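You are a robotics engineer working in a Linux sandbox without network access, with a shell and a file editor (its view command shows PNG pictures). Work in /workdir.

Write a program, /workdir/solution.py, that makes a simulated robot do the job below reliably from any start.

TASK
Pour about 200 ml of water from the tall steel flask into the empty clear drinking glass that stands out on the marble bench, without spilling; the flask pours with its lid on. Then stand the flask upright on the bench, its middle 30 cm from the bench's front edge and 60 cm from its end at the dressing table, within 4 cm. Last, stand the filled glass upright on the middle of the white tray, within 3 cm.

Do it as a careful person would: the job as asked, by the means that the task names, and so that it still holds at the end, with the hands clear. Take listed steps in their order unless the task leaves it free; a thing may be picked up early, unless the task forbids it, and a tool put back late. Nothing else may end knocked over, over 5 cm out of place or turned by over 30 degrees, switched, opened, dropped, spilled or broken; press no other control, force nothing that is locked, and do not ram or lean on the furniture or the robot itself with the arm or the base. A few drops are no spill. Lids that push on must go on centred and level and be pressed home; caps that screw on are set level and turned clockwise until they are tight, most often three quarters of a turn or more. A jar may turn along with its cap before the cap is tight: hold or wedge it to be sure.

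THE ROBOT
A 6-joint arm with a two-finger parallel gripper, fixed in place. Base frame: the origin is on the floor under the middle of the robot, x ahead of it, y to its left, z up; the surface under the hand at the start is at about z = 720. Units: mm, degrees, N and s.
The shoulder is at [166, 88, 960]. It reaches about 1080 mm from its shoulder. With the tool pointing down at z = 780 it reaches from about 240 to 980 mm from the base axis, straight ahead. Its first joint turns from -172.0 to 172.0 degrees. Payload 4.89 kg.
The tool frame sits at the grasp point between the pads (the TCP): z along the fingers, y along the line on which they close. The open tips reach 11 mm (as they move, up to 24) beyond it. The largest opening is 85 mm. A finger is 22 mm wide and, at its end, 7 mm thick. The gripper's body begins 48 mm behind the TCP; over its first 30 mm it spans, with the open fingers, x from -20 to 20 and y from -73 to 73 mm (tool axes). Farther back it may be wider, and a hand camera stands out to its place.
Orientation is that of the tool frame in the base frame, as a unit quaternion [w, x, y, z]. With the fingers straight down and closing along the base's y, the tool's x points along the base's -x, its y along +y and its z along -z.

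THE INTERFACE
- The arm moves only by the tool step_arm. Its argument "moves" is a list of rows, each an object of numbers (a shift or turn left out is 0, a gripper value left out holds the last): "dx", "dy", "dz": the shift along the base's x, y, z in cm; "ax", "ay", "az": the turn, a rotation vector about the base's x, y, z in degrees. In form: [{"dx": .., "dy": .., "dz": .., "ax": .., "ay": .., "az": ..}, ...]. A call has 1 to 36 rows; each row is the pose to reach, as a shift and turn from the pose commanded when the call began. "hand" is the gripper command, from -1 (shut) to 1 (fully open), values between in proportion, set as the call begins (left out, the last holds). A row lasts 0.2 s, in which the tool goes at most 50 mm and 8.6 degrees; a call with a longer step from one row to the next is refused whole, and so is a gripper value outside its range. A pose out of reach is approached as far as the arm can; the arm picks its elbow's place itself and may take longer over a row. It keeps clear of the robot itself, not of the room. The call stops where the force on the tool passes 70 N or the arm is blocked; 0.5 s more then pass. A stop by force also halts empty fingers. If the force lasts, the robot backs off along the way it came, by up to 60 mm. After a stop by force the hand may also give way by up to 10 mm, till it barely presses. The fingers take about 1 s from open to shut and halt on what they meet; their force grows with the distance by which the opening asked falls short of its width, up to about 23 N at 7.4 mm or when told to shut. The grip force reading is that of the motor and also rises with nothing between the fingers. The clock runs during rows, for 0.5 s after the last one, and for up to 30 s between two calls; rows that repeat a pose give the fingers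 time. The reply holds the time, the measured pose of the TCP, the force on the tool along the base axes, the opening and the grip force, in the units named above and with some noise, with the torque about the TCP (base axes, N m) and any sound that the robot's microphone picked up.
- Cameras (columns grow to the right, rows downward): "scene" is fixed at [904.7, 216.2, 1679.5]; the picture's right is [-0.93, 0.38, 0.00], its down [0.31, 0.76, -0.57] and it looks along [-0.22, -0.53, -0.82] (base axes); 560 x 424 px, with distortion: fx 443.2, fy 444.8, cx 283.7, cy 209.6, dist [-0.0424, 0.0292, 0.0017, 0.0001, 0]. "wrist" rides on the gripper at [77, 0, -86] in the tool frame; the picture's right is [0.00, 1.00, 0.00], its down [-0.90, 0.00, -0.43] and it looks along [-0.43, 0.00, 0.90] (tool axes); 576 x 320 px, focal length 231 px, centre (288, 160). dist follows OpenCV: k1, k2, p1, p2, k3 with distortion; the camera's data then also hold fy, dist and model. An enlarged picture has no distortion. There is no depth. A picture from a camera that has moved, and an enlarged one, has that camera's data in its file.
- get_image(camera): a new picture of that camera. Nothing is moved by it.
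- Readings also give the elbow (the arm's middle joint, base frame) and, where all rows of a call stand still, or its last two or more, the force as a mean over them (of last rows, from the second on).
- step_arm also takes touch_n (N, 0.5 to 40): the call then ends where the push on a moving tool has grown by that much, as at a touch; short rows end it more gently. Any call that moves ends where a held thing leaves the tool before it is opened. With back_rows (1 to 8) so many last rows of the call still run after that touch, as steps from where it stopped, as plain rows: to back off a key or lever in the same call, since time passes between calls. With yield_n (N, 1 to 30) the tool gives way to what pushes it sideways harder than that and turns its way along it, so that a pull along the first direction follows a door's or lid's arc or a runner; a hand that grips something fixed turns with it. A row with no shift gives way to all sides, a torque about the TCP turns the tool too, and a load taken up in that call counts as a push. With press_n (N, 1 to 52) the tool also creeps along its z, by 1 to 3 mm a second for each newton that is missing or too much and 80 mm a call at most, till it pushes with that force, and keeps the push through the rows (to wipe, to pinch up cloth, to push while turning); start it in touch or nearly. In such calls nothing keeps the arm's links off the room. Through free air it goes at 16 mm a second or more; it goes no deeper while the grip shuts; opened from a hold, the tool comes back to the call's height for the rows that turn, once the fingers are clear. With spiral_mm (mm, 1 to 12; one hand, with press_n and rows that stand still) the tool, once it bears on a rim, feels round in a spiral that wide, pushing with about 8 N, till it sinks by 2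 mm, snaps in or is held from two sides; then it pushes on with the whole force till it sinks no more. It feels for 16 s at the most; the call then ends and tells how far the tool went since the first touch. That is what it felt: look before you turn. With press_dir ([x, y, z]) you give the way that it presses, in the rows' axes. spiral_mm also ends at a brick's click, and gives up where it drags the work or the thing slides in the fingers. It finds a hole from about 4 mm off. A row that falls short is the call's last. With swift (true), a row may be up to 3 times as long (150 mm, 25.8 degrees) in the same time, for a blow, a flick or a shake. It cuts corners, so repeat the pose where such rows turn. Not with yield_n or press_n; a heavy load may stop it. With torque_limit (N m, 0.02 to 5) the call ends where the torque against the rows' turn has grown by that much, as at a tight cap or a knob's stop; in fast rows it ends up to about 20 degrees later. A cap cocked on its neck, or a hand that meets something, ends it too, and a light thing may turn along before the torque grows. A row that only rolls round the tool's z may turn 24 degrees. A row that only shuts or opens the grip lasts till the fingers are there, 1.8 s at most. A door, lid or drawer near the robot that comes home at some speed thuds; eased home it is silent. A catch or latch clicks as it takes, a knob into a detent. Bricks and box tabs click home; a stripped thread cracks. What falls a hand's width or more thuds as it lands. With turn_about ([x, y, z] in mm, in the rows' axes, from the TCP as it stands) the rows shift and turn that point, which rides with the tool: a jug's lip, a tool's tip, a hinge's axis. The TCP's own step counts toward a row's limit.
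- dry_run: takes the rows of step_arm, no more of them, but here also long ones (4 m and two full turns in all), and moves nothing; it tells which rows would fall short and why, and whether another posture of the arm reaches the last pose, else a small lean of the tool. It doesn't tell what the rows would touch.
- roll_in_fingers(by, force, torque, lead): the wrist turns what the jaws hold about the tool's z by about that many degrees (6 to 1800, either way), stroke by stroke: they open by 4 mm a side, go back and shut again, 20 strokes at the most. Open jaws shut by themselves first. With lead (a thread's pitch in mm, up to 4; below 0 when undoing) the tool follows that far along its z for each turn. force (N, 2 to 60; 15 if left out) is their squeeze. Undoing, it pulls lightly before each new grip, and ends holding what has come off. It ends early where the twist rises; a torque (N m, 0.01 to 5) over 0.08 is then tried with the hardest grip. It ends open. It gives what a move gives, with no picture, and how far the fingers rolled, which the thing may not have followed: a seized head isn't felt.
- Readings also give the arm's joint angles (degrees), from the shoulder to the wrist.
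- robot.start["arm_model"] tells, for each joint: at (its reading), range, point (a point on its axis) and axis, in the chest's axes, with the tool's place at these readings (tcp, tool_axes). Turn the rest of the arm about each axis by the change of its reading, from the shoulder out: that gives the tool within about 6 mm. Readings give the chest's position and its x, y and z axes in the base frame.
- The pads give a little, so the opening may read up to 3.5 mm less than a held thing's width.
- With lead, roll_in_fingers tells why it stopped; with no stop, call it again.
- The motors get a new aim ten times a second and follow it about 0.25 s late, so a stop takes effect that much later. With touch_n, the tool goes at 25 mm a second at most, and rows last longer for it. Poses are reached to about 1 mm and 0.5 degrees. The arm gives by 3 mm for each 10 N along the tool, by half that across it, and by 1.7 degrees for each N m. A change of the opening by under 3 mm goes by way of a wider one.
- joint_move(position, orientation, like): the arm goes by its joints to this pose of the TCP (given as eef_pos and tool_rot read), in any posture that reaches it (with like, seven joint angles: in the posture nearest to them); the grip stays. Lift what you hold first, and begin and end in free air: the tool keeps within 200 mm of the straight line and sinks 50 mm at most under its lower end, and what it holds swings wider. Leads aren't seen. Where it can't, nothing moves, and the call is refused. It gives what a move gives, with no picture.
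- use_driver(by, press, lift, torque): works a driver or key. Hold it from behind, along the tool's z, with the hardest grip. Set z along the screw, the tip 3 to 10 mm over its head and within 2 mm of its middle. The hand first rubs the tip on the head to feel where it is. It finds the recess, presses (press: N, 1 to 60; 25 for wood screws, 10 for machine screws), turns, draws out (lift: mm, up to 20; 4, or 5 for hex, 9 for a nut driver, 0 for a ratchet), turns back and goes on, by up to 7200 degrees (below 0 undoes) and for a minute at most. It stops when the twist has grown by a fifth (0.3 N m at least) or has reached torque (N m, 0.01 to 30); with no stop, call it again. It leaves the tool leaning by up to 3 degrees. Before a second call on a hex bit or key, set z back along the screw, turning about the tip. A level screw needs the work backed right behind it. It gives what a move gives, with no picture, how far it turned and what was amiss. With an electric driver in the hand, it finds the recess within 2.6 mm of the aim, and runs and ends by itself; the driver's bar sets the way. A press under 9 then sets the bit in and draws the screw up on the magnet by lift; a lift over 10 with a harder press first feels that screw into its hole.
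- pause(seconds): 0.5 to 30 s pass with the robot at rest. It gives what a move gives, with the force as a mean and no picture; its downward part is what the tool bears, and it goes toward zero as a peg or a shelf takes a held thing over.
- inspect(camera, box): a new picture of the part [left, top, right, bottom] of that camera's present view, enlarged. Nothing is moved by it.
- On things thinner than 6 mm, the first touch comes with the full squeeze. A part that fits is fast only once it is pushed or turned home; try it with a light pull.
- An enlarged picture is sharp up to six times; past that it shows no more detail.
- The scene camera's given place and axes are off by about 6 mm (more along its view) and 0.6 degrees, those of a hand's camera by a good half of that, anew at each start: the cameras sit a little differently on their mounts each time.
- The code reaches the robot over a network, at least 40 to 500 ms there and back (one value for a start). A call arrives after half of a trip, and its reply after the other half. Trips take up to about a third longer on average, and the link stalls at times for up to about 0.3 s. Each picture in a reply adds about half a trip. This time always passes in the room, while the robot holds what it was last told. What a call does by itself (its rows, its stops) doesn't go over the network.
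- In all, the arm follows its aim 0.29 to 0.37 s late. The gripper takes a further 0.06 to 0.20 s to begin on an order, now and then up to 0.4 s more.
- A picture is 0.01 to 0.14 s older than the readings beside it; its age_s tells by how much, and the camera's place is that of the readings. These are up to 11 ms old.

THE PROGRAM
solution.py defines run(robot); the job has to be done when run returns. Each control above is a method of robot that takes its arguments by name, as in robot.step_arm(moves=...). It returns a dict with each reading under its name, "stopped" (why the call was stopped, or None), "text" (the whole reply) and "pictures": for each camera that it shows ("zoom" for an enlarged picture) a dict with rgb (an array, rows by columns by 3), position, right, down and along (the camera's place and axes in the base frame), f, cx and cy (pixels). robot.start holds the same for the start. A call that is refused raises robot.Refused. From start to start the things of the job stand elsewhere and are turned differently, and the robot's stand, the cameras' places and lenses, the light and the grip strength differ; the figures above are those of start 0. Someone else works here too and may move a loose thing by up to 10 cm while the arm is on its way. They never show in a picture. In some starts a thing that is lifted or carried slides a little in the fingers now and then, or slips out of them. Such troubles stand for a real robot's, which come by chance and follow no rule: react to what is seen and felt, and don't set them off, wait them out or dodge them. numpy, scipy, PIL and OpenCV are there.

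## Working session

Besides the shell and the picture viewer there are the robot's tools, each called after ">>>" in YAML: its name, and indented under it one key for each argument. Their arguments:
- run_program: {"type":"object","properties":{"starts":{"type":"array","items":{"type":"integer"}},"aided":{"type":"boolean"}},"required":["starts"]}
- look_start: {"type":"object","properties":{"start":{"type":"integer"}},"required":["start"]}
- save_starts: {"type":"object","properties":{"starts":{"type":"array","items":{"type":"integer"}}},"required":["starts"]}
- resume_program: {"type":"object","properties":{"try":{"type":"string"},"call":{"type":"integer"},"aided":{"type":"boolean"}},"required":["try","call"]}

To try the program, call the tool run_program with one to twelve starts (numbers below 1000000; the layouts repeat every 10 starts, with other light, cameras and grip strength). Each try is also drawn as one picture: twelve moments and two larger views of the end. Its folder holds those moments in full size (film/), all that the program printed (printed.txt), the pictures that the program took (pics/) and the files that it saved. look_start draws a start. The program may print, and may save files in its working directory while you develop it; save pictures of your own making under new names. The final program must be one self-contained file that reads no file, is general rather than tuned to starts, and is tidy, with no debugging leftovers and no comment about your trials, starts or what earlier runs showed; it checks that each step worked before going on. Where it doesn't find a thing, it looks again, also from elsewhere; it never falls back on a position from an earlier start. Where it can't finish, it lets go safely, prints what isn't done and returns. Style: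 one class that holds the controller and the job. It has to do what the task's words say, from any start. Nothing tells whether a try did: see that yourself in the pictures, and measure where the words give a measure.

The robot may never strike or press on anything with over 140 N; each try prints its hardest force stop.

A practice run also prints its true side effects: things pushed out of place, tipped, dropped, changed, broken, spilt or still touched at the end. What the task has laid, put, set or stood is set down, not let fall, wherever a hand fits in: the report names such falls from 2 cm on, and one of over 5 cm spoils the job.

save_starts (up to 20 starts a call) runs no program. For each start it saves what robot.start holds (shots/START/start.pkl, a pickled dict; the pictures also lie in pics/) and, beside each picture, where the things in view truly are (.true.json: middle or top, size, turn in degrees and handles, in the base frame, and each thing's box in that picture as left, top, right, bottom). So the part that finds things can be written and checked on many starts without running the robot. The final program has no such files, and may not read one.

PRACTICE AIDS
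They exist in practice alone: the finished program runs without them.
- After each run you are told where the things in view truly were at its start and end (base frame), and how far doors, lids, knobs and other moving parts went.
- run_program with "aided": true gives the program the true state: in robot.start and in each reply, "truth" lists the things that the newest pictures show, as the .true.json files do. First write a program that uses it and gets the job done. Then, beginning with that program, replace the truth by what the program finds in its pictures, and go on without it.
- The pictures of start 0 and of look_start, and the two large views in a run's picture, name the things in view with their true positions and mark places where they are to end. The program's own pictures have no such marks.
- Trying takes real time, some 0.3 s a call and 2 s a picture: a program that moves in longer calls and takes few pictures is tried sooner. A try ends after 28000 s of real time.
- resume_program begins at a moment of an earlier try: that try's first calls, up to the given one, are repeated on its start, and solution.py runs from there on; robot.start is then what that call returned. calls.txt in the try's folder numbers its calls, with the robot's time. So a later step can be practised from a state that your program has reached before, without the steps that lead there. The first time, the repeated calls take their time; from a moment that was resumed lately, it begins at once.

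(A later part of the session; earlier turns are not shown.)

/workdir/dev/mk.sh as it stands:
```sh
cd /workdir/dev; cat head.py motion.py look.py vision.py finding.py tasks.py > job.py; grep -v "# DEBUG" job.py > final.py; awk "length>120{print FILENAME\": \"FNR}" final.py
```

```bash
cd /workdir && awk '/take \(.glass/{n++} n<4' runs/039_start61/log.txt | grep -v -E "find |can_stand False|still_there" | sed -E 's/look (glass|tray): flask.*tilt 0 glass/look/' | cut -c1-165 | awk '/SLIP/{c=26} c>0{print; c--}' | head -110
```

```text
!! SLIP at -1.2303684403252362
#8 t444 step_arm 1 {'hand': 0.6094117647058825} p [766.4, -202.1, 816.6] F [-0.07, 0.19, -0.53] M [0.03, -0.01, 0.0] w 68.7 q5 -86 q6 -1  
#9 t446 step_arm 2 {'hand': -1} p [766.3, -201.9, 816.6] F [0.06, 0.43, 0.35] M [-0.02, 0.01, -0.04] w 64.8 q5 -86 q6 -1  
      look [764.0, -201.0, 805.0] 1
#11 t449 step_arm 7 {'hand': -1.0} p [766.3, -201.9, 816.6] F [-0.05, 0.09, -0.03] M [-0.03, 0.0, 0.0] w 64.8 q5 -86 q6 -1  
#12 t450 step_arm 3  p [766.2, -202.5, 824.5] F [-0.7, -0.2, -3.9] M [0.0, 0.0, 0.01] w 64.8 q5 -86 q6 -1  
#13 t452 step_arm 5 {'touch_n': 2.0} p [781.5, -215.9, 824.1] F [0.1, -0.6, -4.6] M [-0.04, 0.0, 0.0] w 64.8 q5 -86 q6 -1  
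!! SLIP at -21.19965264828187
#14 t454 step_arm 1 {'hand': 0.6305882352941177} p [781.5, -215.8, 824.2] F [0.0, -0.07, -0.51] M [0.03, -0.04, -0.01] w 69.5 q5 -86 q6 -1  
#15 t456 step_arm 2 {'hand': -1} p [781.5, -215.8, 824.2] F [-0.01, -0.1, 0.06] M [0.02, 0.01, 0.0] w 0.1 q5 -86 q6 -1  
      look [820.0, -252.0, 756.0] 87
#17 t458 step_arm 7 {'hand': -1.0} p [781.5, -215.8, 824.2] F [0.01, 0.04, -0.04] M [-0.01, -0.02, 0.01] w 0.1 q5 -86 q6 -1  
#18 t459 step_arm 3  p [781.2, -215.6, 832.7] F [-0.6, -0.5, 0.2] M [0.0, 0.0, 0.0] w 0.1 q5 -86 q6 -1  
#19 t461 step_arm 5 {'touch_n': 2.0} p [797.2, -228.9, 832.3] F [0.5, 0.5, 1.1] M [0.03, 0.02, 0.0] w 0.1 q5 -87 q6 -1  
!! SLIP at -41.16893685623853
#20 t462 step_arm 1 {'hand': -0.8917647058823529} p [797.1, -228.9, 832.4] F [-0.15, -0.06, 0.08] M [-0.02, 0.04, 0.02] w 3.9 q5 -87 q6 -1  
#21 t464 step_arm 2 {'hand': -1} p [797.1, -228.9, 832.4] F [0.24, 0.0, -0.13] M [0.03, 0.01, -0.03] w 0.0 q5 -87 q6 -1  
      look [820.0, -252.0, 756.0] 87
#23 t466 pause  {'seconds': 1} p [797.1, -228.9, 832.4] F [0.13, 0.13, -0.16] M [0.0, -0.02, -0.03] w 0.0 q5 -87 q6 -1  
#24 t468 step_arm 7 {'hand': -1.0} p [797.1, -228.9, 832.4] F [0.02, -0.04, 0.08] M [-0.04, 0.04, -0.03] w 0.0 q5 -87 q6 -1  
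!! SLIP at -41.16893685623853
#25 t469 step_arm 1 {'hand': -0.8941176470588236} p [797.1, -228.9, 832.4] F [0.04, -0.13, 0.1] M [-0.03, -0.04, 0.01] w 4.1 q5 -87 q6 -1  
#26 t471 step_arm 2 {'hand': -1} p [797.1, -228.9, 832.4] F [0.18, 0.11, -0.2] M [0.0, 0.01, 0.01] w 0.0 q5 -87 q6 -1  
      look [820.0, -252.0, 756.0] 87
#28 t473 pause  {'seconds': 1} p [797.1, -228.9, 832.4] F [0.16, -0.22, 0.03] M [0.0, -0.01, -0.03] w 0.0 q5 -87 q6 -1  
#29 t475 step_arm 7 {'hand': -1.0} p [797.1, -228.9, 832.4] F [0.03, -0.24, 0.08] M [-0.01, 0.02, 0.02] w 0.0 q5 -87 q6 -1  
#30 t477 step_arm 5 {'touch_n': 2.0} p [812.1, -241.0, 832.7] F [-0.7, 0.2, 0.4] M [0.0, -0.03, 0.03] w 0.0 q5 -88 q6 -0  
<< glass_can_stand True
<< carry_glass False
<< bring_glass None
>> set_down ()
#31 t478 pause  {'seconds': 1.0} p [812.1, -240.9, 832.9] F [-0.07, -0.1, -0.19] M [0.01, 0.01, -0.01] w 0.0 q5 -88 q6 -0  
#32 t482 step_arm 7 {'hand': 1.0} p [812.7, -241.4, 832.9] F [0.14, 0.04, 0.01] M [-0.01, 0.0, 0.01] w 85.2 q5 -88 q6 -0  
#33 t483 step_arm 1  p [812.7, -241.3, 832.9] F [-0.08, -0.14, -0.05] M [0.02, 0.01, 0.01] w 85.2 q5 -88 q6 -0  
#34 t484 pause  {'seconds': 1.0} p [812.7, -241.3, 832.9] F [0.07, -0.16, 0.23] M [0.02, 0.04, 0.02] w 85.2 q5 -88 q6 -0  
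#35 t492 step_arm 34 {'touch_n': 1.5} p [725.9, -198.4, 858.9] F [-1.2, 0.6, -0.5] M [-0.03, -0.03, 0.02] w 85.2 q5 -88 q6 -0  
<< set_down None
>> search ('glass',)
#36 t494 step_arm 8  p [724.9, -200.1, 1150.1] F [0.2, -0.3, -0.1] M [0.0, -0.03, -0.02] w 85.2 q5 -87 q6 -0  
#37 t496 step_arm 3  p [641.4, -180.6, 1188.9] F [0.0, 0.6, 0.2] M [0.0, -0.01, -0.02] w 85.2 q5 -73 q6 0  
#38 t498 step_arm 9  p [642.8, -179.5, 1190.0] F [-1.1, 0.0, -0.4] M [-0.01, 0.01, -0.02] w 85.2 q5 -76 q6 -7  
      look [820.0, -252.0, 756.0] 87
      look [820.0, -252.0, 756.0] 87
<< search None
      look [820.0, -252.0, 756.0] 87
>> take ('glass',)
```

```bash
cd /workdir/dev; sh mk.sh; wc -l final.py; cat final.py | sed -n 1,420p
```

```text
1180 final.py
"""Pour a glass of water from the flask, stand the flask at its place, put the glass on the tray.

The flask is too wide for the jaws and too heavy for a pinch on its handle, so both fingers go
through the handle's loop from the side and spread. It is poured by rolling the wrist, and the
water is measured by the weight that the flask loses.

A hand pose is [x, y, z, heading, pitch, roll] in mm and degrees. At pitch 0 and roll 0 the
fingers lie level along the heading, with the camera on top. A thing's place is [x, y, heading].
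"""
import itertools

import cv2
import numpy as np
from scipy.optimize import least_squares
from scipy.spatial.transform import Rotation, Slerp

UP = np.array([0.0, 0.0, 1.0])
BENCH_Z = 720.0

# The job. The flask's place is given along the bench from its end, and in from its front edge.
POUR_ML = 200.0
FLASK_PLACE = (600.0, 300.0)
ML_PER_NEWTON = 101.9

# The flask: heights above its foot, and distances from its axis towards the handle.
FLASK_RADIUS, LID_RADIUS = 57.0, 58.5
COLLAR_FOOT, COLLAR_TOP, LID_TOP = 236.0, 292.0, 314.0
LOOP_OUT, LOOP_UP, LOOP_DEPTH = 79.0, 212.0, 8.0     # where the TCP sits in the handle's loop
LIP_FROM_TCP = (155.0, 78.0)                         # of the held flask: towards the spout, and up
UPRIGHT_LEVER, LEAN_PER_MM = 76.5, 0.35              # its weight's lever in the hand tells how it leans
FLASK_MIDDLE_OUT = 7.0
ML_PER_DEGREE = 90.0                                 # the most that one more degree of tilt pours
DRY_TILT = 60.0                                      # nothing runs out at this tilt
# Parts by which it can be turned: bearing from the handle, distance, height, half width, longest
# stroke, and how far the flask walks outwards and sideways for each radian that it turns.
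PUSH_PARTS = ((0.0, 88.0, 270.0, 12.5, 45.0, (35.0, 24.0)),
              (180.0, 66.0, 281.0, 10.0, 25.0, (26.0, 40.0)))

GLASS_RADIUS, GLASS_HEIGHT = 35.0, 132.0
GLASS_TAPER = 0.09                                   # its width grows by so much for each mm of height
GLASS_GRIPS = ((15.0, 64.0), (0.0, 74.0), (30.0, 70.0))       # pitch of the hand, height of the grip
TRAY_HALF, TRAY_RIM, TRAY_FLOOR = (151.0, 118.0), 16.0, 4.0
OVER_RIM = (-55.0, 42.0)                             # so far from the tray's edge, the glass may meet the rim
LIFT = 32.0                                          # a thing is lifted so far off what it stands on
HITCH = 8.0                                          # and so much more to take it off the rim after a slide
GRIP_PLAY = {"flask": 3.0, "glass": 0.8}             # an opening that grows by more tells of a slide
HEIGHTS = {"flask": LID_TOP, "glass": GLASS_HEIGHT, "tray": TRAY_RIM}

BENCH_SIZE = (1050.0, 780.0)                         # the part of it that is searched
END_SKEW = 0.035                                     # its end is not quite square to its front edge
MOUNT_ERRORS = np.array([3.0, 3.0, 4.0, 0.35, 0.35, 0.35, 6.0, 6.0, 10.0, 0.6, 0.6, 0.6])     # wrist, scene
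# The bars of the flask's handle, and its spout: middle, half length, half section.
FLASK_BARS = np.array([((99, 0, 216), (0, 0, 54), (4, 11.5, 0)), ((57, 0, 196), (0, 0, 32), (3, 12.5, 0)),
                       ((80, 0, 273), (12, 0, 0), (0, 11.5, 7)), ((80, 0, 154), (12, 0, 0), (0, 11.5, 5)),
                       ((-68, 0, 290), (4, 0, 0), (0, 12, 3))])
CLEAR_CONTRAST = {"tone": 0.6, "yellow": 0.2, "light": 0.08}       # of an edge, by what it shows in
CHANCE = 0.25                                        # the share of that which any texture may give
# Searching, in mm: the coarse grid's step and blur, then the blurs of the ever finer fits.
COARSE_SEARCH = {"flask": (10.0, 10.0), "glass": (3.0, 2.0), "tray": (24.0, 24.0)}
FINE_SEARCH = {"flask": (5.0, 3.0, 1.5), "glass": (2.0, 1.2), "tray": (14.0, 7.0, 3.5, 2.0)}
# Fixed furniture as boxes in the bench's frame: wall, dressing table, television stand and set.
FURNITURE = np.array([[(-3000, 790, -720), (3000, 3000, 3000)],
                      [(-3000, 230, -720), (-25, 3000, 320)],
                      [(950, 390, -720), (3000, 3000, 220)],
                      [(1150, 200, -720), (3000, 3000, 900)]], float)

# The arm: where its first two axes meet, and its link lengths.
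ARM_BASE = np.array([60.0, 0.0, 960.0])
UPPER_ARM, FOREARM, WRIST_SIDE, WRIST_LINK, TOOL_LENGTH = 425.0, 392.0, 134.0, 100.0, 242.0
JOINT_LIMITS = np.array([(-100, -80, 0, 20, -58, -163, -160), (100, 104, 0, 152, 260, 150, 160)], float)
LEVEL_HAND = Rotation.from_matrix([[0, 0, 1], [0, -1, 0], [1, 0, 0]])
TRAVEL_Z = BENCH_Z + 430.0
FREE, LADEN, TILTING = (40, 7), (20, 3), (12, 2)     # speeds, in mm and degrees a row
NEAR, GENTLE, CREEP = (8, 2), (3, 1), (1.5, 1)
TIGHT, SAFE, AMPLE = 5.0, 15.0, 45.0                 # least, usual and best margin of a planned move
STAND_OFF = 100.0                                    # how far before a grip the hand comes down
HEADINGS = np.arange(0.0, 360.0, 10.0)
# Views over the bench: bearing and reach of the hand, its heading from that bearing, pitch, roll.
SURVEY_Z = BENCH_Z + 510.0
STEEP_VIEWS = ((25, 500, -50, 85, 180), (-20, 500, 45, 85, 180))
SLANT_VIEWS = ((-22, 580, -10, 35, 0), (-10, 640, 25, 28, -35), (22, 660, -50, 35, 20), (18, 560, 0, 35, 0))


def unit(v):
    return v / np.maximum(np.linalg.norm(v, axis=-1, keepdims=True), 1e-9)


def bearing(degrees):
    """Level unit vectors for these headings."""
    a = np.radians(degrees)
    return np.stack([np.cos(a), np.sin(a), np.zeros_like(a)], -1)


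def heading_of(v):
    return np.degrees(np.arctan2(v[..., 1], v[..., 0]))


def wrap(degrees, middle=0.0):
    return (degrees - middle + 180.0) % 360.0 - 180.0 + middle


def apart(a, b):
    return np.linalg.norm(a[:2] - b[:2])


def on_bench(xy, height=0.0):
    xy = np.asarray(xy, float)[..., :2]
    return np.concatenate([xy, np.full(xy.shape[:-1] + (1,), BENCH_Z + height)], -1)


def turn_of(poses):
    return Rotation.from_euler("ZYX", np.asarray(poses)[..., 3:], degrees=True) * LEVEL_HAND


def pose_of(place, turn):
    axes = (turn * LEVEL_HAND.inv()).as_matrix()
    pitch, roll = np.degrees([-np.arcsin(axes[2, 0]), np.arctan2(axes[2, 1], axes[2, 2])])
    return np.r_[place, heading_of(axes[:, 0]), pitch, roll]


def shifted(pose, ahead=0.0, up=0.0):
    """The pose moved along its fingers and upwards."""
    return np.r_[pose[:3] + ahead * turn_of(pose).apply(UP) + up * UP, pose[3:]]


class Job:
    """The controller and the job. A step that cannot be done raises RuntimeError."""

    def __init__(self, robot):
        self.robot = robot
        self.reply = robot.start
        self.aim = self.measured()                   # the pose last commanded: place and turn
        self.pose = None                             # the same as a hand pose, once the wrist is level
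        self.mounts = {"wrist": np.zeros(6), "scene": np.zeros(6)}      # camera corrections
        self.scene = robot.start["pictures"]["scene"]
        self.bench = None                            # its front corner and the heading of its front edge
        self.places = dict.fromkeys(HEIGHTS)
        self.load = None                             # "flask", "glass" or None
        self.taken_at = None                         # the pose in which the load was gripped
        self.held_width = self.held_weight = None    # the opening and the weight of that grip
        self.side = 1                                # 1: the handle is to the hand's right, -1: left
        self.full_weight = None                      # of the flask before the pour
        self.poured = 0.0

    # ------------------------------------------------------------------ moving and feeling

    def measured(self):
        w, x, y, z = self.reply["tool_rot"]
        return np.array(self.reply["eef_pos"], float), Rotation.from_quat([x, y, z, w])

    def follow(self, poses, speed, touch_n=None):
        """Go through these poses. False if the arm was stopped or fell short."""
        poses = np.atleast_2d(poses)
        places = np.vstack([self.aim[0], poses[:, :3]])
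        turns = Rotation.concatenate([self.aim[1], turn_of(poses)])
        cost = np.maximum(np.linalg.norm(np.diff(places, axis=0), axis=1) / speed[0],
                          np.degrees((turns[1:] * turns[:-1].inv()).magnitude()) / speed[1])
        due = np.r_[0.0, np.cumsum(cost + 1e-6)]

        def at(ticks):
            return np.stack([np.interp(ticks, due, column) for column in places.T], 1), Slerp(due, turns)(ticks)

        ticks = np.linspace(0.0, due[-1], int(np.ceil(due[-1])) + 1)[1:]
        for call in np.array_split(ticks, (len(ticks) + 35) // 36):
            place, turn = at(call)
            rows = np.hstack([(place - self.aim[0]) / 10.0, (turn * self.aim[1].inv()).as_rotvec(degrees=True)])
            moves = [dict(zip(("dx", "dy", "dz", "ax", "ay", "az"), row)) for row in rows.tolist()]
            self.reply = self.robot.step_arm(moves=moves, **({"touch_n": touch_n} if touch_n else {}))
            self.aim = place[-1], turn[-1]
            if self.reply["stopped"] or np.linalg.norm(self.measured()[0] - place[-1]) > 12.0:
                self.aim = self.measured()
                if touch_n:                          # a touch leaves the commanded pose on the path
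                    place, turn = at(np.linspace(0.0, due[-1], 400))
                    nearest = np.argmin(np.linalg.norm(place - self.aim[0], axis=1))
                    self.aim = place[nearest], turn[nearest]
                self.pose = pose_of(*self.aim)
                return False
        self.pose = poses[-1].copy()
        return True

    def must_follow(self, poses, speed):
        if not self.follow(poses, speed):
            raise RuntimeError("the arm was stopped on its way")

    def swing_to(self, pose):
        """Go to the pose by the joints, with the wrist above the hand. False if the arm does not get there."""
        x, y, z, w = turn_of(pose).as_quat().tolist()
        joints = self.arm_shape(pose)[0][0]
        try:
            self.reply = self.robot.joint_move(position=pose[:3].tolist(), orientation=[w, x, y, z],
                                               like=joints.tolist())
        except self.robot.Refused:
            return False
        self.aim, self.pose = (pose[:3].copy(), turn_of(pose)), pose.copy()
        return np.abs(self.reply["joint angles"] - joints).max() < 20

    def cross(self, leg, speed):
        """Follow a leg in free air. Where the wrist's axes line up and the arm falls short, use the joints."""
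        if not self.follow(leg, speed):
            off = np.linalg.norm(leg[:, :3] - self.pose[:3], axis=1) + 4.0 * np.abs(wrap(leg[:, 3] - self.pose[3]))
            rest = leg[np.argmin(off):]
            rest = np.vstack([rest[np.abs(self.arm_shape(rest)[0][:, 5]) > 10.0], leg[-1]])
            if self.reply["stopped"] or not self.swing_to(rest[0]):
                raise RuntimeError("the arm was stopped on its way")
            self.must_follow(rest, speed)

    def set_hand(self, opening):
        """Ask for this opening (mm), wait for the fingers and tell the opening that they reach."""
        self.reply = self.robot.step_arm(moves=[{"dx": 0.0}] * 7, hand=opening / 42.5 - 1.0)
        return self.reply["grip_width"]

    def load_has_slid(self):
        return self.load is not None and not -3.0 < self.reply["grip_width"] - self.held_width < GRIP_PLAY[self.load]

    def feel(self, seconds):
        """The mean force on the hand at rest, in N."""
        self.reply = self.robot.pause(seconds=seconds)
        return np.array(self.reply.get("mean force", self.reply["contact_force"]))

    def weigh(self, seconds):
        return -self.feel(seconds)[2]

    # ------------------------------------------------------------------ the arm among the things

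    @staticmethod
    def arm_shape(poses):
        """Joint angles for poses with the wrist above the hand, and spheres that cover the arm."""
        poses = np.atleast_2d(poses)
        ahead = turn_of(poses).apply(UP)
        wrist = poses[:, :3] - TOOL_LENGTH * ahead
        span = np.maximum(np.hypot(*(wrist - ARM_BASE)[:, :2].T), WRIST_SIDE + 1.0)
        first = heading_of(wrist - ARM_BASE) - np.degrees(np.arcsin(WRIST_SIDE / span))
        out, left = bearing(first), bearing(first + 90.0)
        forward = np.sum(ahead * out, 1)
        lean = np.arctan2(-ahead[:, 2] * np.sign(forward), np.abs(forward) + 0.01)
        link = np.sin(lean)[:, None] * out + np.cos(lean)[:, None] * UP
        upper_wrist = wrist + WRIST_LINK * link
        radius, height = np.sum((upper_wrist - ARM_BASE) * out, 1), upper_wrist[:, 2] - ARM_BASE[2]
        bend = np.arccos(np.clip((radius ** 2 + height ** 2 - UPPER_ARM ** 2 - FOREARM ** 2)
                                 / (2 * UPPER_ARM * FOREARM), -1, 1))
        lift = np.arctan2(radius, height) - np.arctan2(FOREARM * np.sin(bend), UPPER_ARM + FOREARM * np.cos(bend))
        swing = np.arctan2(np.sum(ahead * left, 1), np.sum(ahead * np.cross(left, link), 1))
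        joints = np.stack([first, np.degrees(lift), 0 * first, np.degrees(bend), np.degrees(lift + bend - lean) - 90,
                           wrap(np.degrees(swing) - 90), poses[:, 5]], 1)
        elbow = ARM_BASE + UPPER_ARM * (np.sin(lift)[:, None] * out + np.cos(lift)[:, None] * UP)
        lower_wrist = upper_wrist - WRIST_SIDE * left
        links = ((ARM_BASE + WRIST_SIDE * left, elbow + WRIST_SIDE * left, 7, 60), (elbow, elbow + 60 * left, 2, 58),
                 (elbow, lower_wrist, 10, 42), (lower_wrist - 20 * left, upper_wrist, 4, 43),
                 (upper_wrist + 10 * link, wrist, 3, 43), (wrist - 20 * ahead, wrist + 100 * ahead, 4, 43))
        centres = np.concatenate([np.linspace(a, b, n, axis=1) for a, b, n, _ in links], 1)
        return joints, centres, np.concatenate([np.full(n, r, float) for _, _, n, r in links])

    @staticmethod
    def hand_spheres(opening):
        """Spheres (x, y, z, radius in the tool frame) that cover the hand; the last is its camera."""
        half, tip = opening / 2.0, np.interp(opening, (25, 55, 85), (24, 20, 11))
        finger = [(half + 6, tip - 8, 15), (half + 7, tip - 24, 15), (half + 10, tip - 46, 21),
                  (half + 24, tip - 50, 17), (half / 2 + 36, -65, 22), (half / 2 + 8, -62, 24)]
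        return np.array([(0, s * y, z, r) for s in (-1, 1) for y, z, r in finger]
                        + [(0, 0, -112, 42), (-38, 0, -97, 25), (77, 0, -90, 27)], float)

    def load_spheres(self, load, side):
        """Spheres in the tool frame that cover the flask or the glass in the hand."""
        if load == "glass":
            return np.array([(0, 0, 0, 40.0), (45, 0, -10, 44.0)])
        if load != "flask":
            return np.zeros((0, 4))
        rims = [(52 * x, 52 * y, h, 8) for x, y, _ in bearing(np.arange(0, 360, 45)) for h in (6, LID_TOP - 6)]
        parts = np.array([(0, 0, h, 60) for h in np.linspace(56, 260, 6)] + rims
                         + [(88, 0, h, 20) for h in np.linspace(162, 270, 6)] + [(-66, 0, 284, 12)], float)
        out, across, up, radius = parts.T
        return np.stack([out - LOOP_OUT, side * (LOOP_UP - up), across - LOOP_DEPTH, radius], 1)

    @staticmethod
    def carried(poses, spheres):
        poses = np.atleast_2d(poses)
        return poses[:, None, :3] + np.einsum("nij,kj->nki", turn_of(poses).as_matrix(), spheres[:, :3])

    @staticmethod
    def cylinders(name, place):
        """Upright cylinders (middle, radius, height) that cover a thing which the arm could knock over."""
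        if name != "flask":
            return [(place[:2], GLASS_RADIUS + 1.0, GLASS_HEIGHT)] if name == "glass" else []
        handle = bearing(place[2])[:2]
        return [(place[:2], LID_RADIUS, LID_TOP), (place[:2] + 82 * handle, 27.0, 284.0),
                (place[:2] - 62 * handle, 15.0, COLLAR_TOP)]

    def margin(self, poses, load=None, side=None, spare=None, **places):
        """The least room (mm) that these poses leave to the things, the furniture and the joints' ends.

        The hand and its load may come close to the thing named by spare. Things may be given other
        places than those last seen.
        """
        joints, arm, arm_radii = self.arm_shape(poses)
        free = np.delete(np.minimum(joints - JOINT_LIMITS[0], JOINT_LIMITS[1] - joints), 2, 1)
        span = np.linalg.norm(arm[:, -5, :2] - ARM_BASE[:2], axis=1)
        gaps = [SAFE + min(3.0 * free.min(), 2.0 * np.abs(joints[:, 5]).min(), span.min() - WRIST_SIDE - 25.0)]
        if np.abs(joints[:, 1] + joints[:, 3] - joints[:, 4] - 90).max() > 62:
            gaps.append(0.0)
        held = np.vstack([self.hand_spheres(55.0 if spare == "flask" else 85.0),
                          self.load_spheres(load, side or self.side)])
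        centres = np.concatenate([arm, self.carried(poses, held)], 1)
        radii, first = np.r_[arm_radii, held[:, 3]], len(arm_radii)

        local = self.in_bench_frame(centres)
        for box_low, box_high in FURNITURE:
            outside = np.maximum(np.maximum(box_low - local, local - box_high), 0.0)
            gaps.append((np.linalg.norm(outside, axis=-1) - radii).min())

        def gap(middle, radius, height, among):
            beside = np.linalg.norm(centres[:, among, :2] - middle, axis=-1) - radius
            above = local[:, among, 2] - height
            outside = np.hypot(np.maximum(beside, 0), np.maximum(above, 0))
            return (outside + np.minimum(np.maximum(beside, above), 0) - radii[among]).min()

        for name, place in {**self.places, **places}.items():
            if place is not None and name != load:
                gaps += [gap(*part, slice(first if name == spare else None)) for part in self.cylinders(name, place)]
        gaps += [gap(*part, slice(first - 7, None)) for part in (((0, 0), 215.0, 90.0), (ARM_BASE[:2], 85.0, 310.0))]
        own = np.linalg.norm(centres[:, first:, None] - arm[:, None, :19], axis=-1)
        return min(*gaps, (own - radii[first:, None] - arm_radii[:19]).min(), AMPLE)

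    @staticmethod
    def between(start, end, about_wrist=False, draw_in=0.0):
        """Poses from start to end: straight, or with the wrist on an arc round the robot."""
        ends = np.array([start, end], float)
        ends[:, 3] = wrap(ends[:, 3], heading_of(ends[0, :2] + ends[1, :2] - 2 * ARM_BASE[:2]) + 60.0)
        poses = np.linspace(*ends, 25)
        if about_wrist:
            wrist = ends[:, :3] - TOOL_LENGTH * turn_of(ends).apply(UP) - ARM_BASE
            radius = np.linspace(*np.hypot(*wrist[:, :2].T), 25)
            radius += draw_in * (450.0 - radius) * np.sin(np.linspace(0, np.pi, 25))
            poses[:, :2] = (ARM_BASE + radius[:, None] * bearing(np.linspace(*heading_of(wrist), 25))
                            + TOOL_LENGTH * turn_of(poses).apply(UP))[:, :2]
        return poses

    def route(self, start, end, load=None, side=None, **places):
        """The margin and the legs of the best way up, across, and down to the end pose."""
        best = None
        for height in (BENCH_Z, TRAVEL_Z) if load == "glass" else (TRAVEL_Z,):
            pitch = start[4] if load else 0.0
            top = [np.r_[pose[:2], max(pose[2], height), pose[3], pitch, pose[5]] for pose in (start, end)]
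            rise, descent = self.between(start, top[0]), self.between(top[1], end)
            most, first = (self.margin(poses, load, side, **places) for poses in (descent, top[0]))
            for shape in ((False, 0.0), (True, 0.0), (True, 0.5), (True, 1.0)):
                across = self.between(*top, *shape)
                room = self.margin(across, load, side, **places)
                if room > max(first - 1.0, -SAFE):   # a tight beginning does not bar the way out of it
                    room = max(room, SAFE)
                room = min(room, most)
                if best is None or room > best[0] + 2.0:
                    best = room, (rise, across, descent)
                if room >= most or most < 0:
                    break
            if best[0] >= SAFE:
                break
        return best

    def travel(self, end, watch=None):
        """Go to the pose. False, and not there, if the watched thing is no longer where it was."""
        room, (rise, across, descent) = self.route(self.pose, end, self.load)
        if room < TIGHT:
            raise RuntimeError("there is no free way")
        for leg in (rise, across):
            if np.abs(leg[-1] - leg[0]).max() > 0.5:
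                self.cross(leg, LADEN if self.load else FREE)
        if np.abs(descent[-1] - descent[0]).max() > 0.5:
            if watch and not self.still_there(watch):
                return False
            if not self.follow(descent, LADEN, touch_n=4.0 if watch else None):
                self.must_follow(descent[0], LADEN)
                if not watch:
                    raise RuntimeError("the arm met something on its way down")
                if not self.load_has_slid():
                    self.search(watch)
                return False
        return not watch or self.still_there(watch)

    def level_wrist(self, facing):
        """Change to the posture with the wrist above a level hand, high above the bench."""
        for turn, reach in itertools.product((0, -15, 15, -30), (620, 700)):
            if self.swing_to(np.r_[bearing(facing + turn)[:2] * reach, SURVEY_Z + 50.0, facing + turn, 0.0, 0.0]):
                return
        raise RuntimeError("the arm could not level its hand")

    # ------------------------------------------------------------------ looking

    def robot_spheres(self, camera, pose, load, side):
        """Centres and radii of the spheres that cover what of the robot and its load a camera can see."""
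        held = np.vstack([self.load_spheres(load, side), self.hand_spheres(self.reply["grip_width"])])
        if camera == "wrist":
            return self.carried(pose, held[:-3])[0], held[:-3, 3]
        _, arm, radii = self.arm_shape(pose)
        return np.vstack([arm[0], self.carried(pose, held)[0]]), np.r_[radii, held[:, 3]]

    @staticmethod
    def hidden(eye, points, centres, radii):
        """Which of the points lie behind one of the spheres."""
        rays, offsets = points - eye, centres - eye
        along = np.clip(unit(rays) @ offsets.T, 0.0, np.linalg.norm(rays, axis=-1, keepdims=True))
        return (np.sum(offsets ** 2, 1) - along ** 2 < radii ** 2).any(-1)

    def look(self, name=None, cameras=("wrist", "scene")):
        """New views; with a name, the scene is enlarged round where that thing was last seen."""
        views = []
        for camera in cameras:
            box = None
            if name and camera == "scene":
                reach = 250.0 if name == "tray" else 175.0
                middle = on_bench(self.places[name], max(HEIGHTS[name] - 60.0, 0.0))
                u, v = self.pixels(self.scene, middle)
                half = reach * self.scene["f"] / np.linalg.norm(middle - self.scene["position"])
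                height, width = self.scene["rgb"].shape[:2]
                box = np.clip([u - half, v - half, u + half, v + half], 0, [width, height] * 2)
                box = box.astype(int).tolist() if min(box[2:] - box[:2]) > 20 else None
            reply = self.robot.inspect(camera=camera, box=box) if box else self.robot.get_image(camera=camera)
            views.append(self.view_of(camera, reply["pictures"]["zoom" if box else camera]))
        return views

    def look_from(self, facing, stations, cameras):
```

```bash
cd /workdir/dev; sed -n 420,780p final.py
```

```text
    def look_from(self, facing, stations, cameras):
        views = []
        for turn, reach, heading, pitch, roll in stations:
            pose = np.r_[bearing(facing + turn)[:2] * reach, SURVEY_Z, facing + turn + heading, pitch, roll]
            if abs(self.arm_shape(pose)[0][0, 0]) < JOINT_LIMITS[1, 0]:
                self.must_follow(pose, FREE)
                views += self.look(cameras=cameras)
        return views

    def survey(self):
        """Look over the bench from several sides, correct the cameras, find the bench and the things."""
        eye, along = np.array(self.scene["position"]), np.array(self.scene["along"])
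        facing = heading_of(eye + along * (BENCH_Z - eye[2]) / along[2] + self.aim[0]) - 5.0
        rise = np.linspace(0.0, max(SURVEY_Z - self.aim[0][2], 0.0), 9)[1:]
        self.reply = self.robot.step_arm(moves=[{"dz": z / 10.0} for z in rise.tolist()], hand=1.0)
        self.aim = self.aim[0] + rise[-1] * UP, self.aim[1]
        views = []
        for aside in (0.0, 30.0, 60.0, 15.0, -30.0):
            views += self.look_from(facing + aside, STEEP_VIEWS, ("wrist",))
            if views and self.find_bench(views):
                break
        else:
            raise RuntimeError("the bench was not found")
        facing = heading_of(self.bench_grid(50.0).mean((0, 1)))
        self.level_wrist(facing)
        for aside in (0.0, 20.0, -20.0):
            fresh = self.look_from(facing + aside, SLANT_VIEWS, ("wrist", "scene"))
            views += fresh
            self.calibrate(views)
            self.find_bench(views)
            for name in self.places:
                self.places[name] = self.find(name, fresh if aside else views)
            missing = [name for name, place in self.places.items() if place is None]
            if not missing:
                return
        raise RuntimeError(f"the {missing[0]} was not found")

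    def look_again(self, name, cameras=("wrist", "scene")):
        """A thing's place now: the old one if that is out of sight, None if the thing is gone from there."""
        old, views = self.places[name], self.look(name, cameras)
        new = self.find(name, views, old)
        if new is None and self.evidence(name, [self.unhidden(view, name) for view in views], old[None])[1][0] < 0.45:
            return old
        return new

    def still_there(self, name):
        """Look at a thing and correct its place. If it has been moved, find it anew and tell so."""
        old, new = self.places[name], self.look_again(name)
        if new is not None:
            self.places[name] = new
            if apart(new, old) < 20.0 and (name != "flask" or abs(wrap(new[2] - old[2])) < 12.0):
                return True
        self.search(name)
        return False

    def search(self, name):
        """Find a thing by looking at it from two sides or more."""
        old = self.places[name]
        pitch, roll = self.pose[4:] if self.load else (25.0, 0.0)
        back = 340.0 if self.load else 180.0
        poses = [np.r_[on_bench(old, 470.0) - back * bearing(h), h, pitch, roll] for h in HEADINGS[::2]]
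        poses = [pose for pose in poses if self.margin(pose, self.load) >= SAFE]
        views = []
        for count in range(5):
            poses.sort(key=lambda pose: abs(wrap(pose[3] - self.pose[3])))
            pose = next((pose for pose in poses if self.route(self.pose, pose, self.load)[0] >= SAFE), None)
            if pose is not None:
                poses = [other for other in poses if abs(wrap(other[3] - pose[3])) > 25.0]
                self.travel(pose)
            views = views[-4:] + self.look(name if count < 2 else None)
            new = self.find(name, views, old if count < 2 else None) if count else None
            if new is not None:
                self.places[name] = new
                return
        raise RuntimeError(f"the {name} was not found")

    # ------------------------------------------------------------------ seeing

    @staticmethod
    def pixels(camera, points):
        """Where points of the base frame lie in a camera's picture."""
        axes = np.array([camera["right"], camera["down"], camera["along"]])
        x, y, depth = np.moveaxis((points - np.asarray(camera["position"])) @ axes.T, -1, 0)
        x, y = x / np.maximum(depth, 1e-3), y / np.maximum(depth, 1e-3)
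        if camera.get("dist") is not None:
            k1, k2, p1, p2, k3 = camera["dist"]
            x, y = np.clip(x, -2.0, 2.0), np.clip(y, -2.0, 2.0)
            r2 = np.minimum(x * x + y * y, 1.5)
            grow = 1 + r2 * (k1 + r2 * (k2 + r2 * k3))
            x, y = x * grow + 2 * p1 * x * y + p2 * (r2 + 2 * x * x), y * grow + p1 * (r2 + 2 * y * y) + 2 * p2 * x * y
        return np.stack([camera["f"] * x + camera["cx"], camera.get("fy", camera["f"]) * y + camera["cy"]], -1)

    @staticmethod
    def corrected(camera, mount):
        """A camera shifted (mm) and turned (degrees) along its own axes."""
        axes = np.array([camera["right"], camera["down"], camera["along"]])
        right, down, along = Rotation.from_rotvec(mount[3:], degrees=True).as_matrix().T @ axes
        return {**camera, "position": camera["position"] + mount[:3] @ axes, "right": right, "down": down,
                "along": along}

    def view_of(self, name, picture):
        """A picture's corrected camera, its brightness, yellowness and their sum, and the robot in it."""
        red, green, blue = cv2.split(np.log(cv2.GaussianBlur(np.float32(picture["rgb"]), (0, 0), 0.6) + 8.0))
        light = 0.6 * red + 0.4 * green
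        yellow = cv2.GaussianBlur(light - blue, (0, 0), 0.6)
        return {**self.corrected(picture, self.mounts[name]), "name": name, "given": picture, "light": light,
                "yellow": yellow, "tone": light + yellow,
                "robot": self.robot_spheres(name, self.pose, self.load, self.side)}

    def unhidden(self, view, name=None):
        """The view with NaN wherever the robot, the flask or the dressing table may hide the named thing."""
        height, width = view["light"].shape
        u, v = np.meshgrid(np.arange(2.0, width, 4.0), np.arange(2.0, height, 4.0))
        rays = np.stack([(u - view["cx"]) / view["f"], (v - view["cy"]) / view["f"], 1.0 + 0 * u], -1)
        rays, eye = rays @ np.array([view["right"], view["down"], view["along"]]), view["position"]
        sinking, drop = rays / np.maximum(-rays[..., 2:], 1e-3), eye[2] - BENCH_Z
        hidden = self.hidden(eye, eye + 3000.0 * rays, *view["robot"])
        if name != "flask" and self.load != "flask" and self.places["flask"] is not None:
            body = np.linspace(on_bench(self.places["flask"], 40.0), on_bench(self.places["flask"], 285.0), 8)
            hidden |= self.hidden(eye, eye + max(drop - HEIGHTS.get(name, 0.0), 1.0) * sinking, body, np.full(8, 64.0))
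        if self.bench is not None:
            low, high = FURNITURE[1]
            local = self.in_bench_frame(eye + max(drop - high[2] + 30.0, 0.0) * sinking)
            hidden |= (local[..., 0] < high[0]) & (local[..., 1] > low[1])
        hidden = cv2.resize(np.uint8(hidden), (width, height), interpolation=cv2.INTER_NEAREST) > 0
        return {**view, **{key: np.where(hidden, np.float32("nan"), view[key]) for key in CLEAR_CONTRAST}}

    def in_bench_frame(self, points):
        return (points - on_bench(self.bench)) @ np.stack([*bearing(self.bench[2] + np.array([0, 90])), UP], 1)

    def bench_grid(self, step, low=(0.0, 0.0), high=BENCH_SIZE):
        """Points on a part of the bench, as the pixels of a picture from straight above."""
        grid = np.stack(np.meshgrid(np.arange(low[0], high[0], step), np.arange(low[1], high[1], step)), -1)
        return on_bench(self.bench) + grid @ bearing(self.bench[2] + np.array([0, 90]))

    def sample(self, view, key, points):
        """The values of a view at points (rows by columns by 3); NaN where it does not show them."""
        where = np.float32(np.clip(self.pixels(view, points), -10.0, 1e4) - 0.5)
        return cv2.remap(view[key], where, None, cv2.INTER_LINEAR, borderValue=np.nan)

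    def calibrate(self, views):
        """Correct both cameras' mounts, so that the marble's pattern lies at one place in all views."""
        step, size, reach = 2.5, 32, 9
        grid = self.bench_grid(step)
        used = [view for view in views if view["name"] == "wrist"] + [v for v in views if v["name"] == "scene"][:2]
        maps = [self.sample(self.unhidden(view), "light", grid) for view in used]
        maps = [np.clip(cv2.GaussianBlur(m, (7, 7), 1.0) - cv2.GaussianBlur(m, (15, 15), 4.0), -0.04, 0.04)
                for m in maps]
        pairs, points = [], []
        for a, b in itertools.combinations(range(len(used)), 2):
            for row, column in itertools.product(*(range(reach, n - size - reach, 24) for n in grid.shape[:2])):
                patch = maps[a][row:row + size, column:column + size]
                field = maps[b][row - reach:row + size + reach, column - reach:column + size + reach]
                if used[a]["name"] == "scene" or np.isnan(patch.sum() + field.sum()):
                    continue
                fit = cv2.matchTemplate(field, patch, cv2.TM_CCOEFF_NORMED)
                i, j = np.unravel_index(fit.argmax(), fit.shape)
                if fit[i, j] > 0.55 and 0 < i < 2 * reach and 0 < j < 2 * reach:
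                    shift = [k - reach + (f[2] - f[0]) / (4 * f[1] - 2 * f[0] - 2 * f[2] + 1e-6)
                             for k, f in ((i, fit[i - 1:i + 2, j]), (j, fit[i, j - 1:j + 2]))]
                    middle = grid[row:row + size, column:column + size].mean((0, 1))
                    pairs.append((a, b))
                    points.append((middle, middle + shift @ (np.array([grid[1, 0], grid[0, 1]]) - grid[0, 0])))
        if len(pairs) < 20:
            return
        pairs, points = np.array(pairs), np.array(points)
        keys = ("right", "down", "along")
        rays = np.einsum("nkij,nkj->nki", np.array([[view[key] for key in keys] for view in used])[pairs],
                         points - np.array([view["position"] for view in used])[pairs])

        def misfit(mounts):
            cameras = [self.corrected(view["given"], mounts[6:] if view["name"] == "scene" else mounts[:6])
                       for view in used]
            eyes = np.array([camera["position"] for camera in cameras])[pairs]
            sights = np.einsum("nki,nkij->nkj", rays, np.array([[c[key] for key in keys] for c in cameras])[pairs])
            hits = eyes + sights * (BENCH_Z - eyes[..., 2:]) / sights[..., 2:]
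            return np.r_[(hits[:, 0] - hits[:, 1])[:, :2].ravel(), 0.7 * mounts / MOUNT_ERRORS]

        mounts = least_squares(misfit, np.zeros(12), loss="soft_l1", f_scale=2.0).x
        mounts = least_squares(misfit, mounts, loss="cauchy", f_scale=1.2).x
        self.mounts = {"wrist": mounts[:6], "scene": mounts[6:]}
        for view in views:
            view.update(self.corrected(view["given"], self.mounts[view["name"]]))

    def find_bench(self, views):
        """Place the bench by its front edge and its end, where the marble meets the dark floor. False if unseen."""
        step, half = 4.0, 1200.0
        grid = on_bench(np.stack(np.meshgrid(*[np.arange(-half, half, step)] * 2), -1))
        maps = np.array([self.sample(self.unhidden(view), "light", grid) for view in views if view["name"] == "wrist"])
        top = np.float32(np.ma.median(np.ma.masked_invalid(maps), 0).filled(np.nan))

        def contrast(points, inward, reaches):
            total = 0.0
            for reach in reaches:
                inside, outside = (cv2.remap(top, np.float32((points + s * reach * inward)[..., :2] + half) / step,
                                             None, cv2.INTER_LINEAR, borderValue=np.nan) for s in (1, -1))
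                total += np.nan_to_num(np.clip(inside - outside, -0.8, 0.8) / 0.8 - 0.3).sum(1)
            return total / len(reaches)

        heading, distance = 0.0, 400.0
        for turns, shifts, reaches in ((np.arange(0, 360, 2.0), np.arange(-300, 300, 10.0), (20, 40)),
                                       (np.arange(-3, 3, 0.2), np.arange(-30, 30, 1.5), (3, 8, 20))):
            lines = np.array(list(itertools.product(heading + turns, distance + shifts)))
            along, inward = (bearing(lines[:, :1] + turn) for turn in (0.0, 90.0))
            front = contrast(lines[:, 1:, None] * inward + np.arange(-800, 800, 25.0)[:, None] * along, inward, reaches)
            heading, distance = lines[front.argmax()]
        along, inward = bearing(heading + np.array([0, 90]))
        corners = distance * inward + np.arange(-1100.0, 200.0, 1.5)[:, None] * along
        depths = np.arange(20.0, 400.0, 12.0)[:, None]
        end = contrast(corners[:, None] + depths * inward - END_SKEW * (depths - FLASK_PLACE[1]) * along, along,
                       (3, 8, 20))
        seen = front.max() > 12.0 and end.max() > 10.0
        if seen:
            self.bench = np.r_[corners[end.argmax(), :2], heading]
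        return seen

    # ------------------------------------------------------------------ finding the things

    @staticmethod
    def bar_edges(eyes):
        """The outlines of handle and spout, and which of their points the flask's body leaves in sight."""
        points, tangents = [], []
        for (middle, along, section), way in itertools.product(FLASK_BARS, (1, -1)):
            line = middle + np.linspace(-1, 1, max(int(along.max() / 4), 4))[:, None] * along
            points.append(line + section * np.tanh(6.0 * unit(np.cross(line - eyes, way * along))))
            tangents.append(way * unit(along) + 0 * line)
        points = np.concatenate(points, 1)
        rays = eyes - points
        below_lid = np.clip((LID_TOP - points[..., 2]) / np.maximum(rays[..., 2], 1.0), 0.0, 1.0)
        nearest = np.clip(-np.sum((points * rays)[..., :2], -1) / np.sum(rays[..., :2] ** 2, -1), 0.0, below_lid)
        passes = np.linalg.norm((points + nearest[..., None] * rays)[..., :2], axis=-1)
        return points, np.vstack(tangents), passes > FLASK_RADIUS - 2.0

    @staticmethod
    def side_edges(eyes, heights, radii):
        """The two sides of something round that stands upright."""
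        ways = np.repeat([1.0, -1.0], len(heights))
        heights, radii = np.resize(heights, len(ways)), np.resize(radii, len(ways))
        aside = np.degrees(np.arccos(radii / np.maximum(np.linalg.norm(eyes[..., :2], axis=-1), radii)))
        return radii[:, None] * bearing(heading_of(eyes) + ways * aside) + heights[:, None] * UP, ways[:, None] * UP

    def edges(self, name, eyes, rough):
        """A thing's edges in its own frame: what they show in, worth, points, directions, which are in sight.

        Seen from the eye, the thing lies to the left of an edge. Rough edges are fewer.
        """
        radial = bearing(HEADINGS[::3 if rough else 1])
        steep = unit(eyes - HEIGHTS[name] * UP)[..., 2] > 0.4
        if name == "glass":
            rim = GLASS_RADIUS * radial + GLASS_HEIGHT * UP, np.cross(UP, radial), True
            if steep.all():
                return [("light", 1.0, *rim)]
            down = np.linspace(8.0, 44.0, 6)
            wall = self.side_edges(eyes, GLASS_HEIGHT - down, GLASS_RADIUS - 1.3 - down * GLASS_TAPER / 2)
            return [("light", np.where(steep[:, 0], 1.0, 0.6), *rim), ("light", 0.5, *wall, ~steep)]
        if name == "flask":
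            front = bearing(heading_of(eyes) + np.linspace(-55.0, 55.0, 10))
            collar = np.linspace(COLLAR_FOOT + 7.0, COLLAR_TOP - 7.0, 5)
            edges = [("yellow", 0.2, LID_RADIUS * radial + LID_TOP * UP, np.cross(UP, radial), steep),
                     ("tone", 0.15, FLASK_RADIUS * front + COLLAR_FOOT * UP, np.cross(UP, front), True),
                     ("tone", 0.15, *self.side_edges(eyes, collar, FLASK_RADIUS), True)]
            return edges if rough else edges + [("tone", 0.7, *self.bar_edges(eyes))]
        count = 3 if rough else 12
        outward = bearing(np.repeat([0.0, 90.0, 180.0, 270.0], count))
        along = np.cross(UP, outward)
        points = (outward + np.tile(np.linspace(-0.8, 0.8, count), 4)[:, None] * along) * (*TRAY_HALF, 0.0)
        return [("yellow", 1.0, points + TRAY_RIM * UP, along, True)]

    def evidence(self, name, views, places, blur=2.0, rough=False):
        """For a thing at each of these places: how well the views bear it out, and how much of it they show."""
        origins, axes = on_bench(places)[:, None], Rotation.from_euler("z", places[:, 2:], degrees=True).as_matrix()
        if name == "glass" and self.places["tray"] is not None:
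            origins[np.linalg.norm(places[:, :2] - self.places["tray"][:2], axis=1) < 100.0] += TRAY_FLOOR * UP
        score = sight = 0.0
        for view in views:
            eyes = (view["position"] - origins) @ axes
            for key, worth, points, tangents, shown in self.edges(name, eyes, rough):
                rays = points - eyes
                reach = np.maximum(blur, 1.2 * np.linalg.norm(rays, axis=-1, keepdims=True) / view["f"])
                outward = reach * unit(np.cross(rays, tangents)) @ axes.swapaxes(1, 2)
                points = origins + points @ axes.swapaxes(1, 2)
                if key == "light":                   # a thin line: dark, but from the side it may also shine
                    inner, on, outer = (self.sample(view, key, points + step * outward) for step in (-2.0, 0.0, 2.0))
                    shine = (on - np.maximum(inner, outer)) * (unit(rays)[..., 2] > -0.4)
                    contrast = np.maximum(np.minimum(inner, outer) - on, shine)
                else:
                    contrast = self.sample(view, key, points + outward) - self.sample(view, key, points - outward)
                shown = shown & ~np.isnan(contrast)
                strength = np.clip(contrast / CLEAR_CONTRAST[key], -0.3, 1.0)
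                score += worth * np.where(shown, strength - CHANCE, 0.0).mean(1)
                sight += worth * shown.mean(1)
        return score, sight

    def candidates(self, name, views, near):
        """The likeliest places of a thing on a coarse grid over the bench, or round a place."""
        step, blur = COARSE_SEARCH[name]
        middle = None if near is None else self.in_bench_frame(on_bench(near))[:2]
        grid = self.bench_grid(step, *(() if near is None else (middle - 130.0, middle + 130.0)))
        score = np.full(grid.shape[:2], -np.inf)
        for heading in np.arange(0.0, 180.0, 12.0) if name == "tray" else (0.0,):
            for rows in np.array_split(np.arange(len(grid)), grid.size // 20000 + 1):
                places = grid[rows].reshape(-1, 3) * (1, 1, 0) + (0, 0, heading)
                found = self.evidence(name, views, places, blur, rough=True)[0]
                score[rows] = np.maximum(score[rows], found.reshape(len(rows), -1))
        peaks = score == cv2.dilate(score, np.ones((5, 5), np.uint8))
        return grid[peaks][np.argsort(-score[peaks])[:8], :2]

    def find(self, name, views, near=None):
        """A thing's place from these views, anywhere on the bench or near a place. None if it is not seen."""
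        def best_around(place, blur, turns):
            turns = (0.0,) if name == "glass" else turns
            places = place + np.array(list(itertools.product(*[0.7 * blur * np.array([0, -1, 1])] * 2, turns)))
            score, sight = self.evidence(name, views, places, blur)
            if near is not None:                     # what the views leave open stays as it was
                off = np.c_[places[:, :2] - near[:2], wrap(places[:, 2] - near[2])]
                score = score - 0.04 * np.tanh(np.linalg.norm(off, axis=1) / 15.0)
            best = score.argmax()
            return score[best], sight[best], places[best]

        def refined(place):
            for blur in blurs:
                for _ in range(4):
                    old = place
                    score, sight, place = best_around(place, blur, (0.0, -0.6 * blur, 0.6 * blur))
                    if np.array_equal(place, old):
                        break
            return score, sight, place

        views, blurs = [self.unhidden(view, name) for view in views], FINE_SEARCH[name]
        starts = [best_around(np.r_[xy, 0.0], blurs[0], HEADINGS)[2] for xy in self.candidates(name, views, near)]
        fits = [refined(place) for place in starts + ([] if near is None else [near])]
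        score, sight, place = max(fits, key=lambda fit: fit[0])
        return place if score > 0.08 + 0.12 * sight else None
    # ------------------------------------------------------------------ taking up and setting down

    def grip_margin(self, pose, name, place, side=None):
        """The room for reaching in to a thing at that place and lifting it, or for the reverse."""
        room = self.margin(self.between(shifted(pose, -STAND_OFF), pose), spare=name, **{name: place})
        return room if room < 0 else min(room, self.margin(self.between(pose, shifted(pose, up=LIFT)), name, side))

    def take_margin(self, pose, name, place, side=None):
        room = self.grip_margin(pose, name, place, side)
        return room if room < 0 else min(room, self.route(self.pose, shifted(pose, -STAND_OFF), **{name: place})[0])

    def put_margin(self, start, pose, name, place, side=None):
        room = self.grip_margin(pose, name, place, side)
        if room < 0:
            return room
        back = shifted(pose, -STAND_OFF)
        return min(room, self.route(shifted(start, up=LIFT), shifted(pose, up=LIFT), name, side)[0],
                   self.route(back, back, **{name: place})[0])

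    def take(self, name, grip_pose, openings, widths, least_weight):
        """Reach in, grip and lift a thing. False, with the hand clear again, if that did not work."""
        self.set_hand(openings[0])
        if not self.travel(shifted(grip_pose(), -STAND_OFF), watch=name):
            return False
        self.must_follow(shifted(grip_pose(), -0.65 * STAND_OFF), NEAR)
        if not self.still_there(name):
            return False
        pose, self.aim = grip_pose(), (self.measured()[0], self.aim[1])
```

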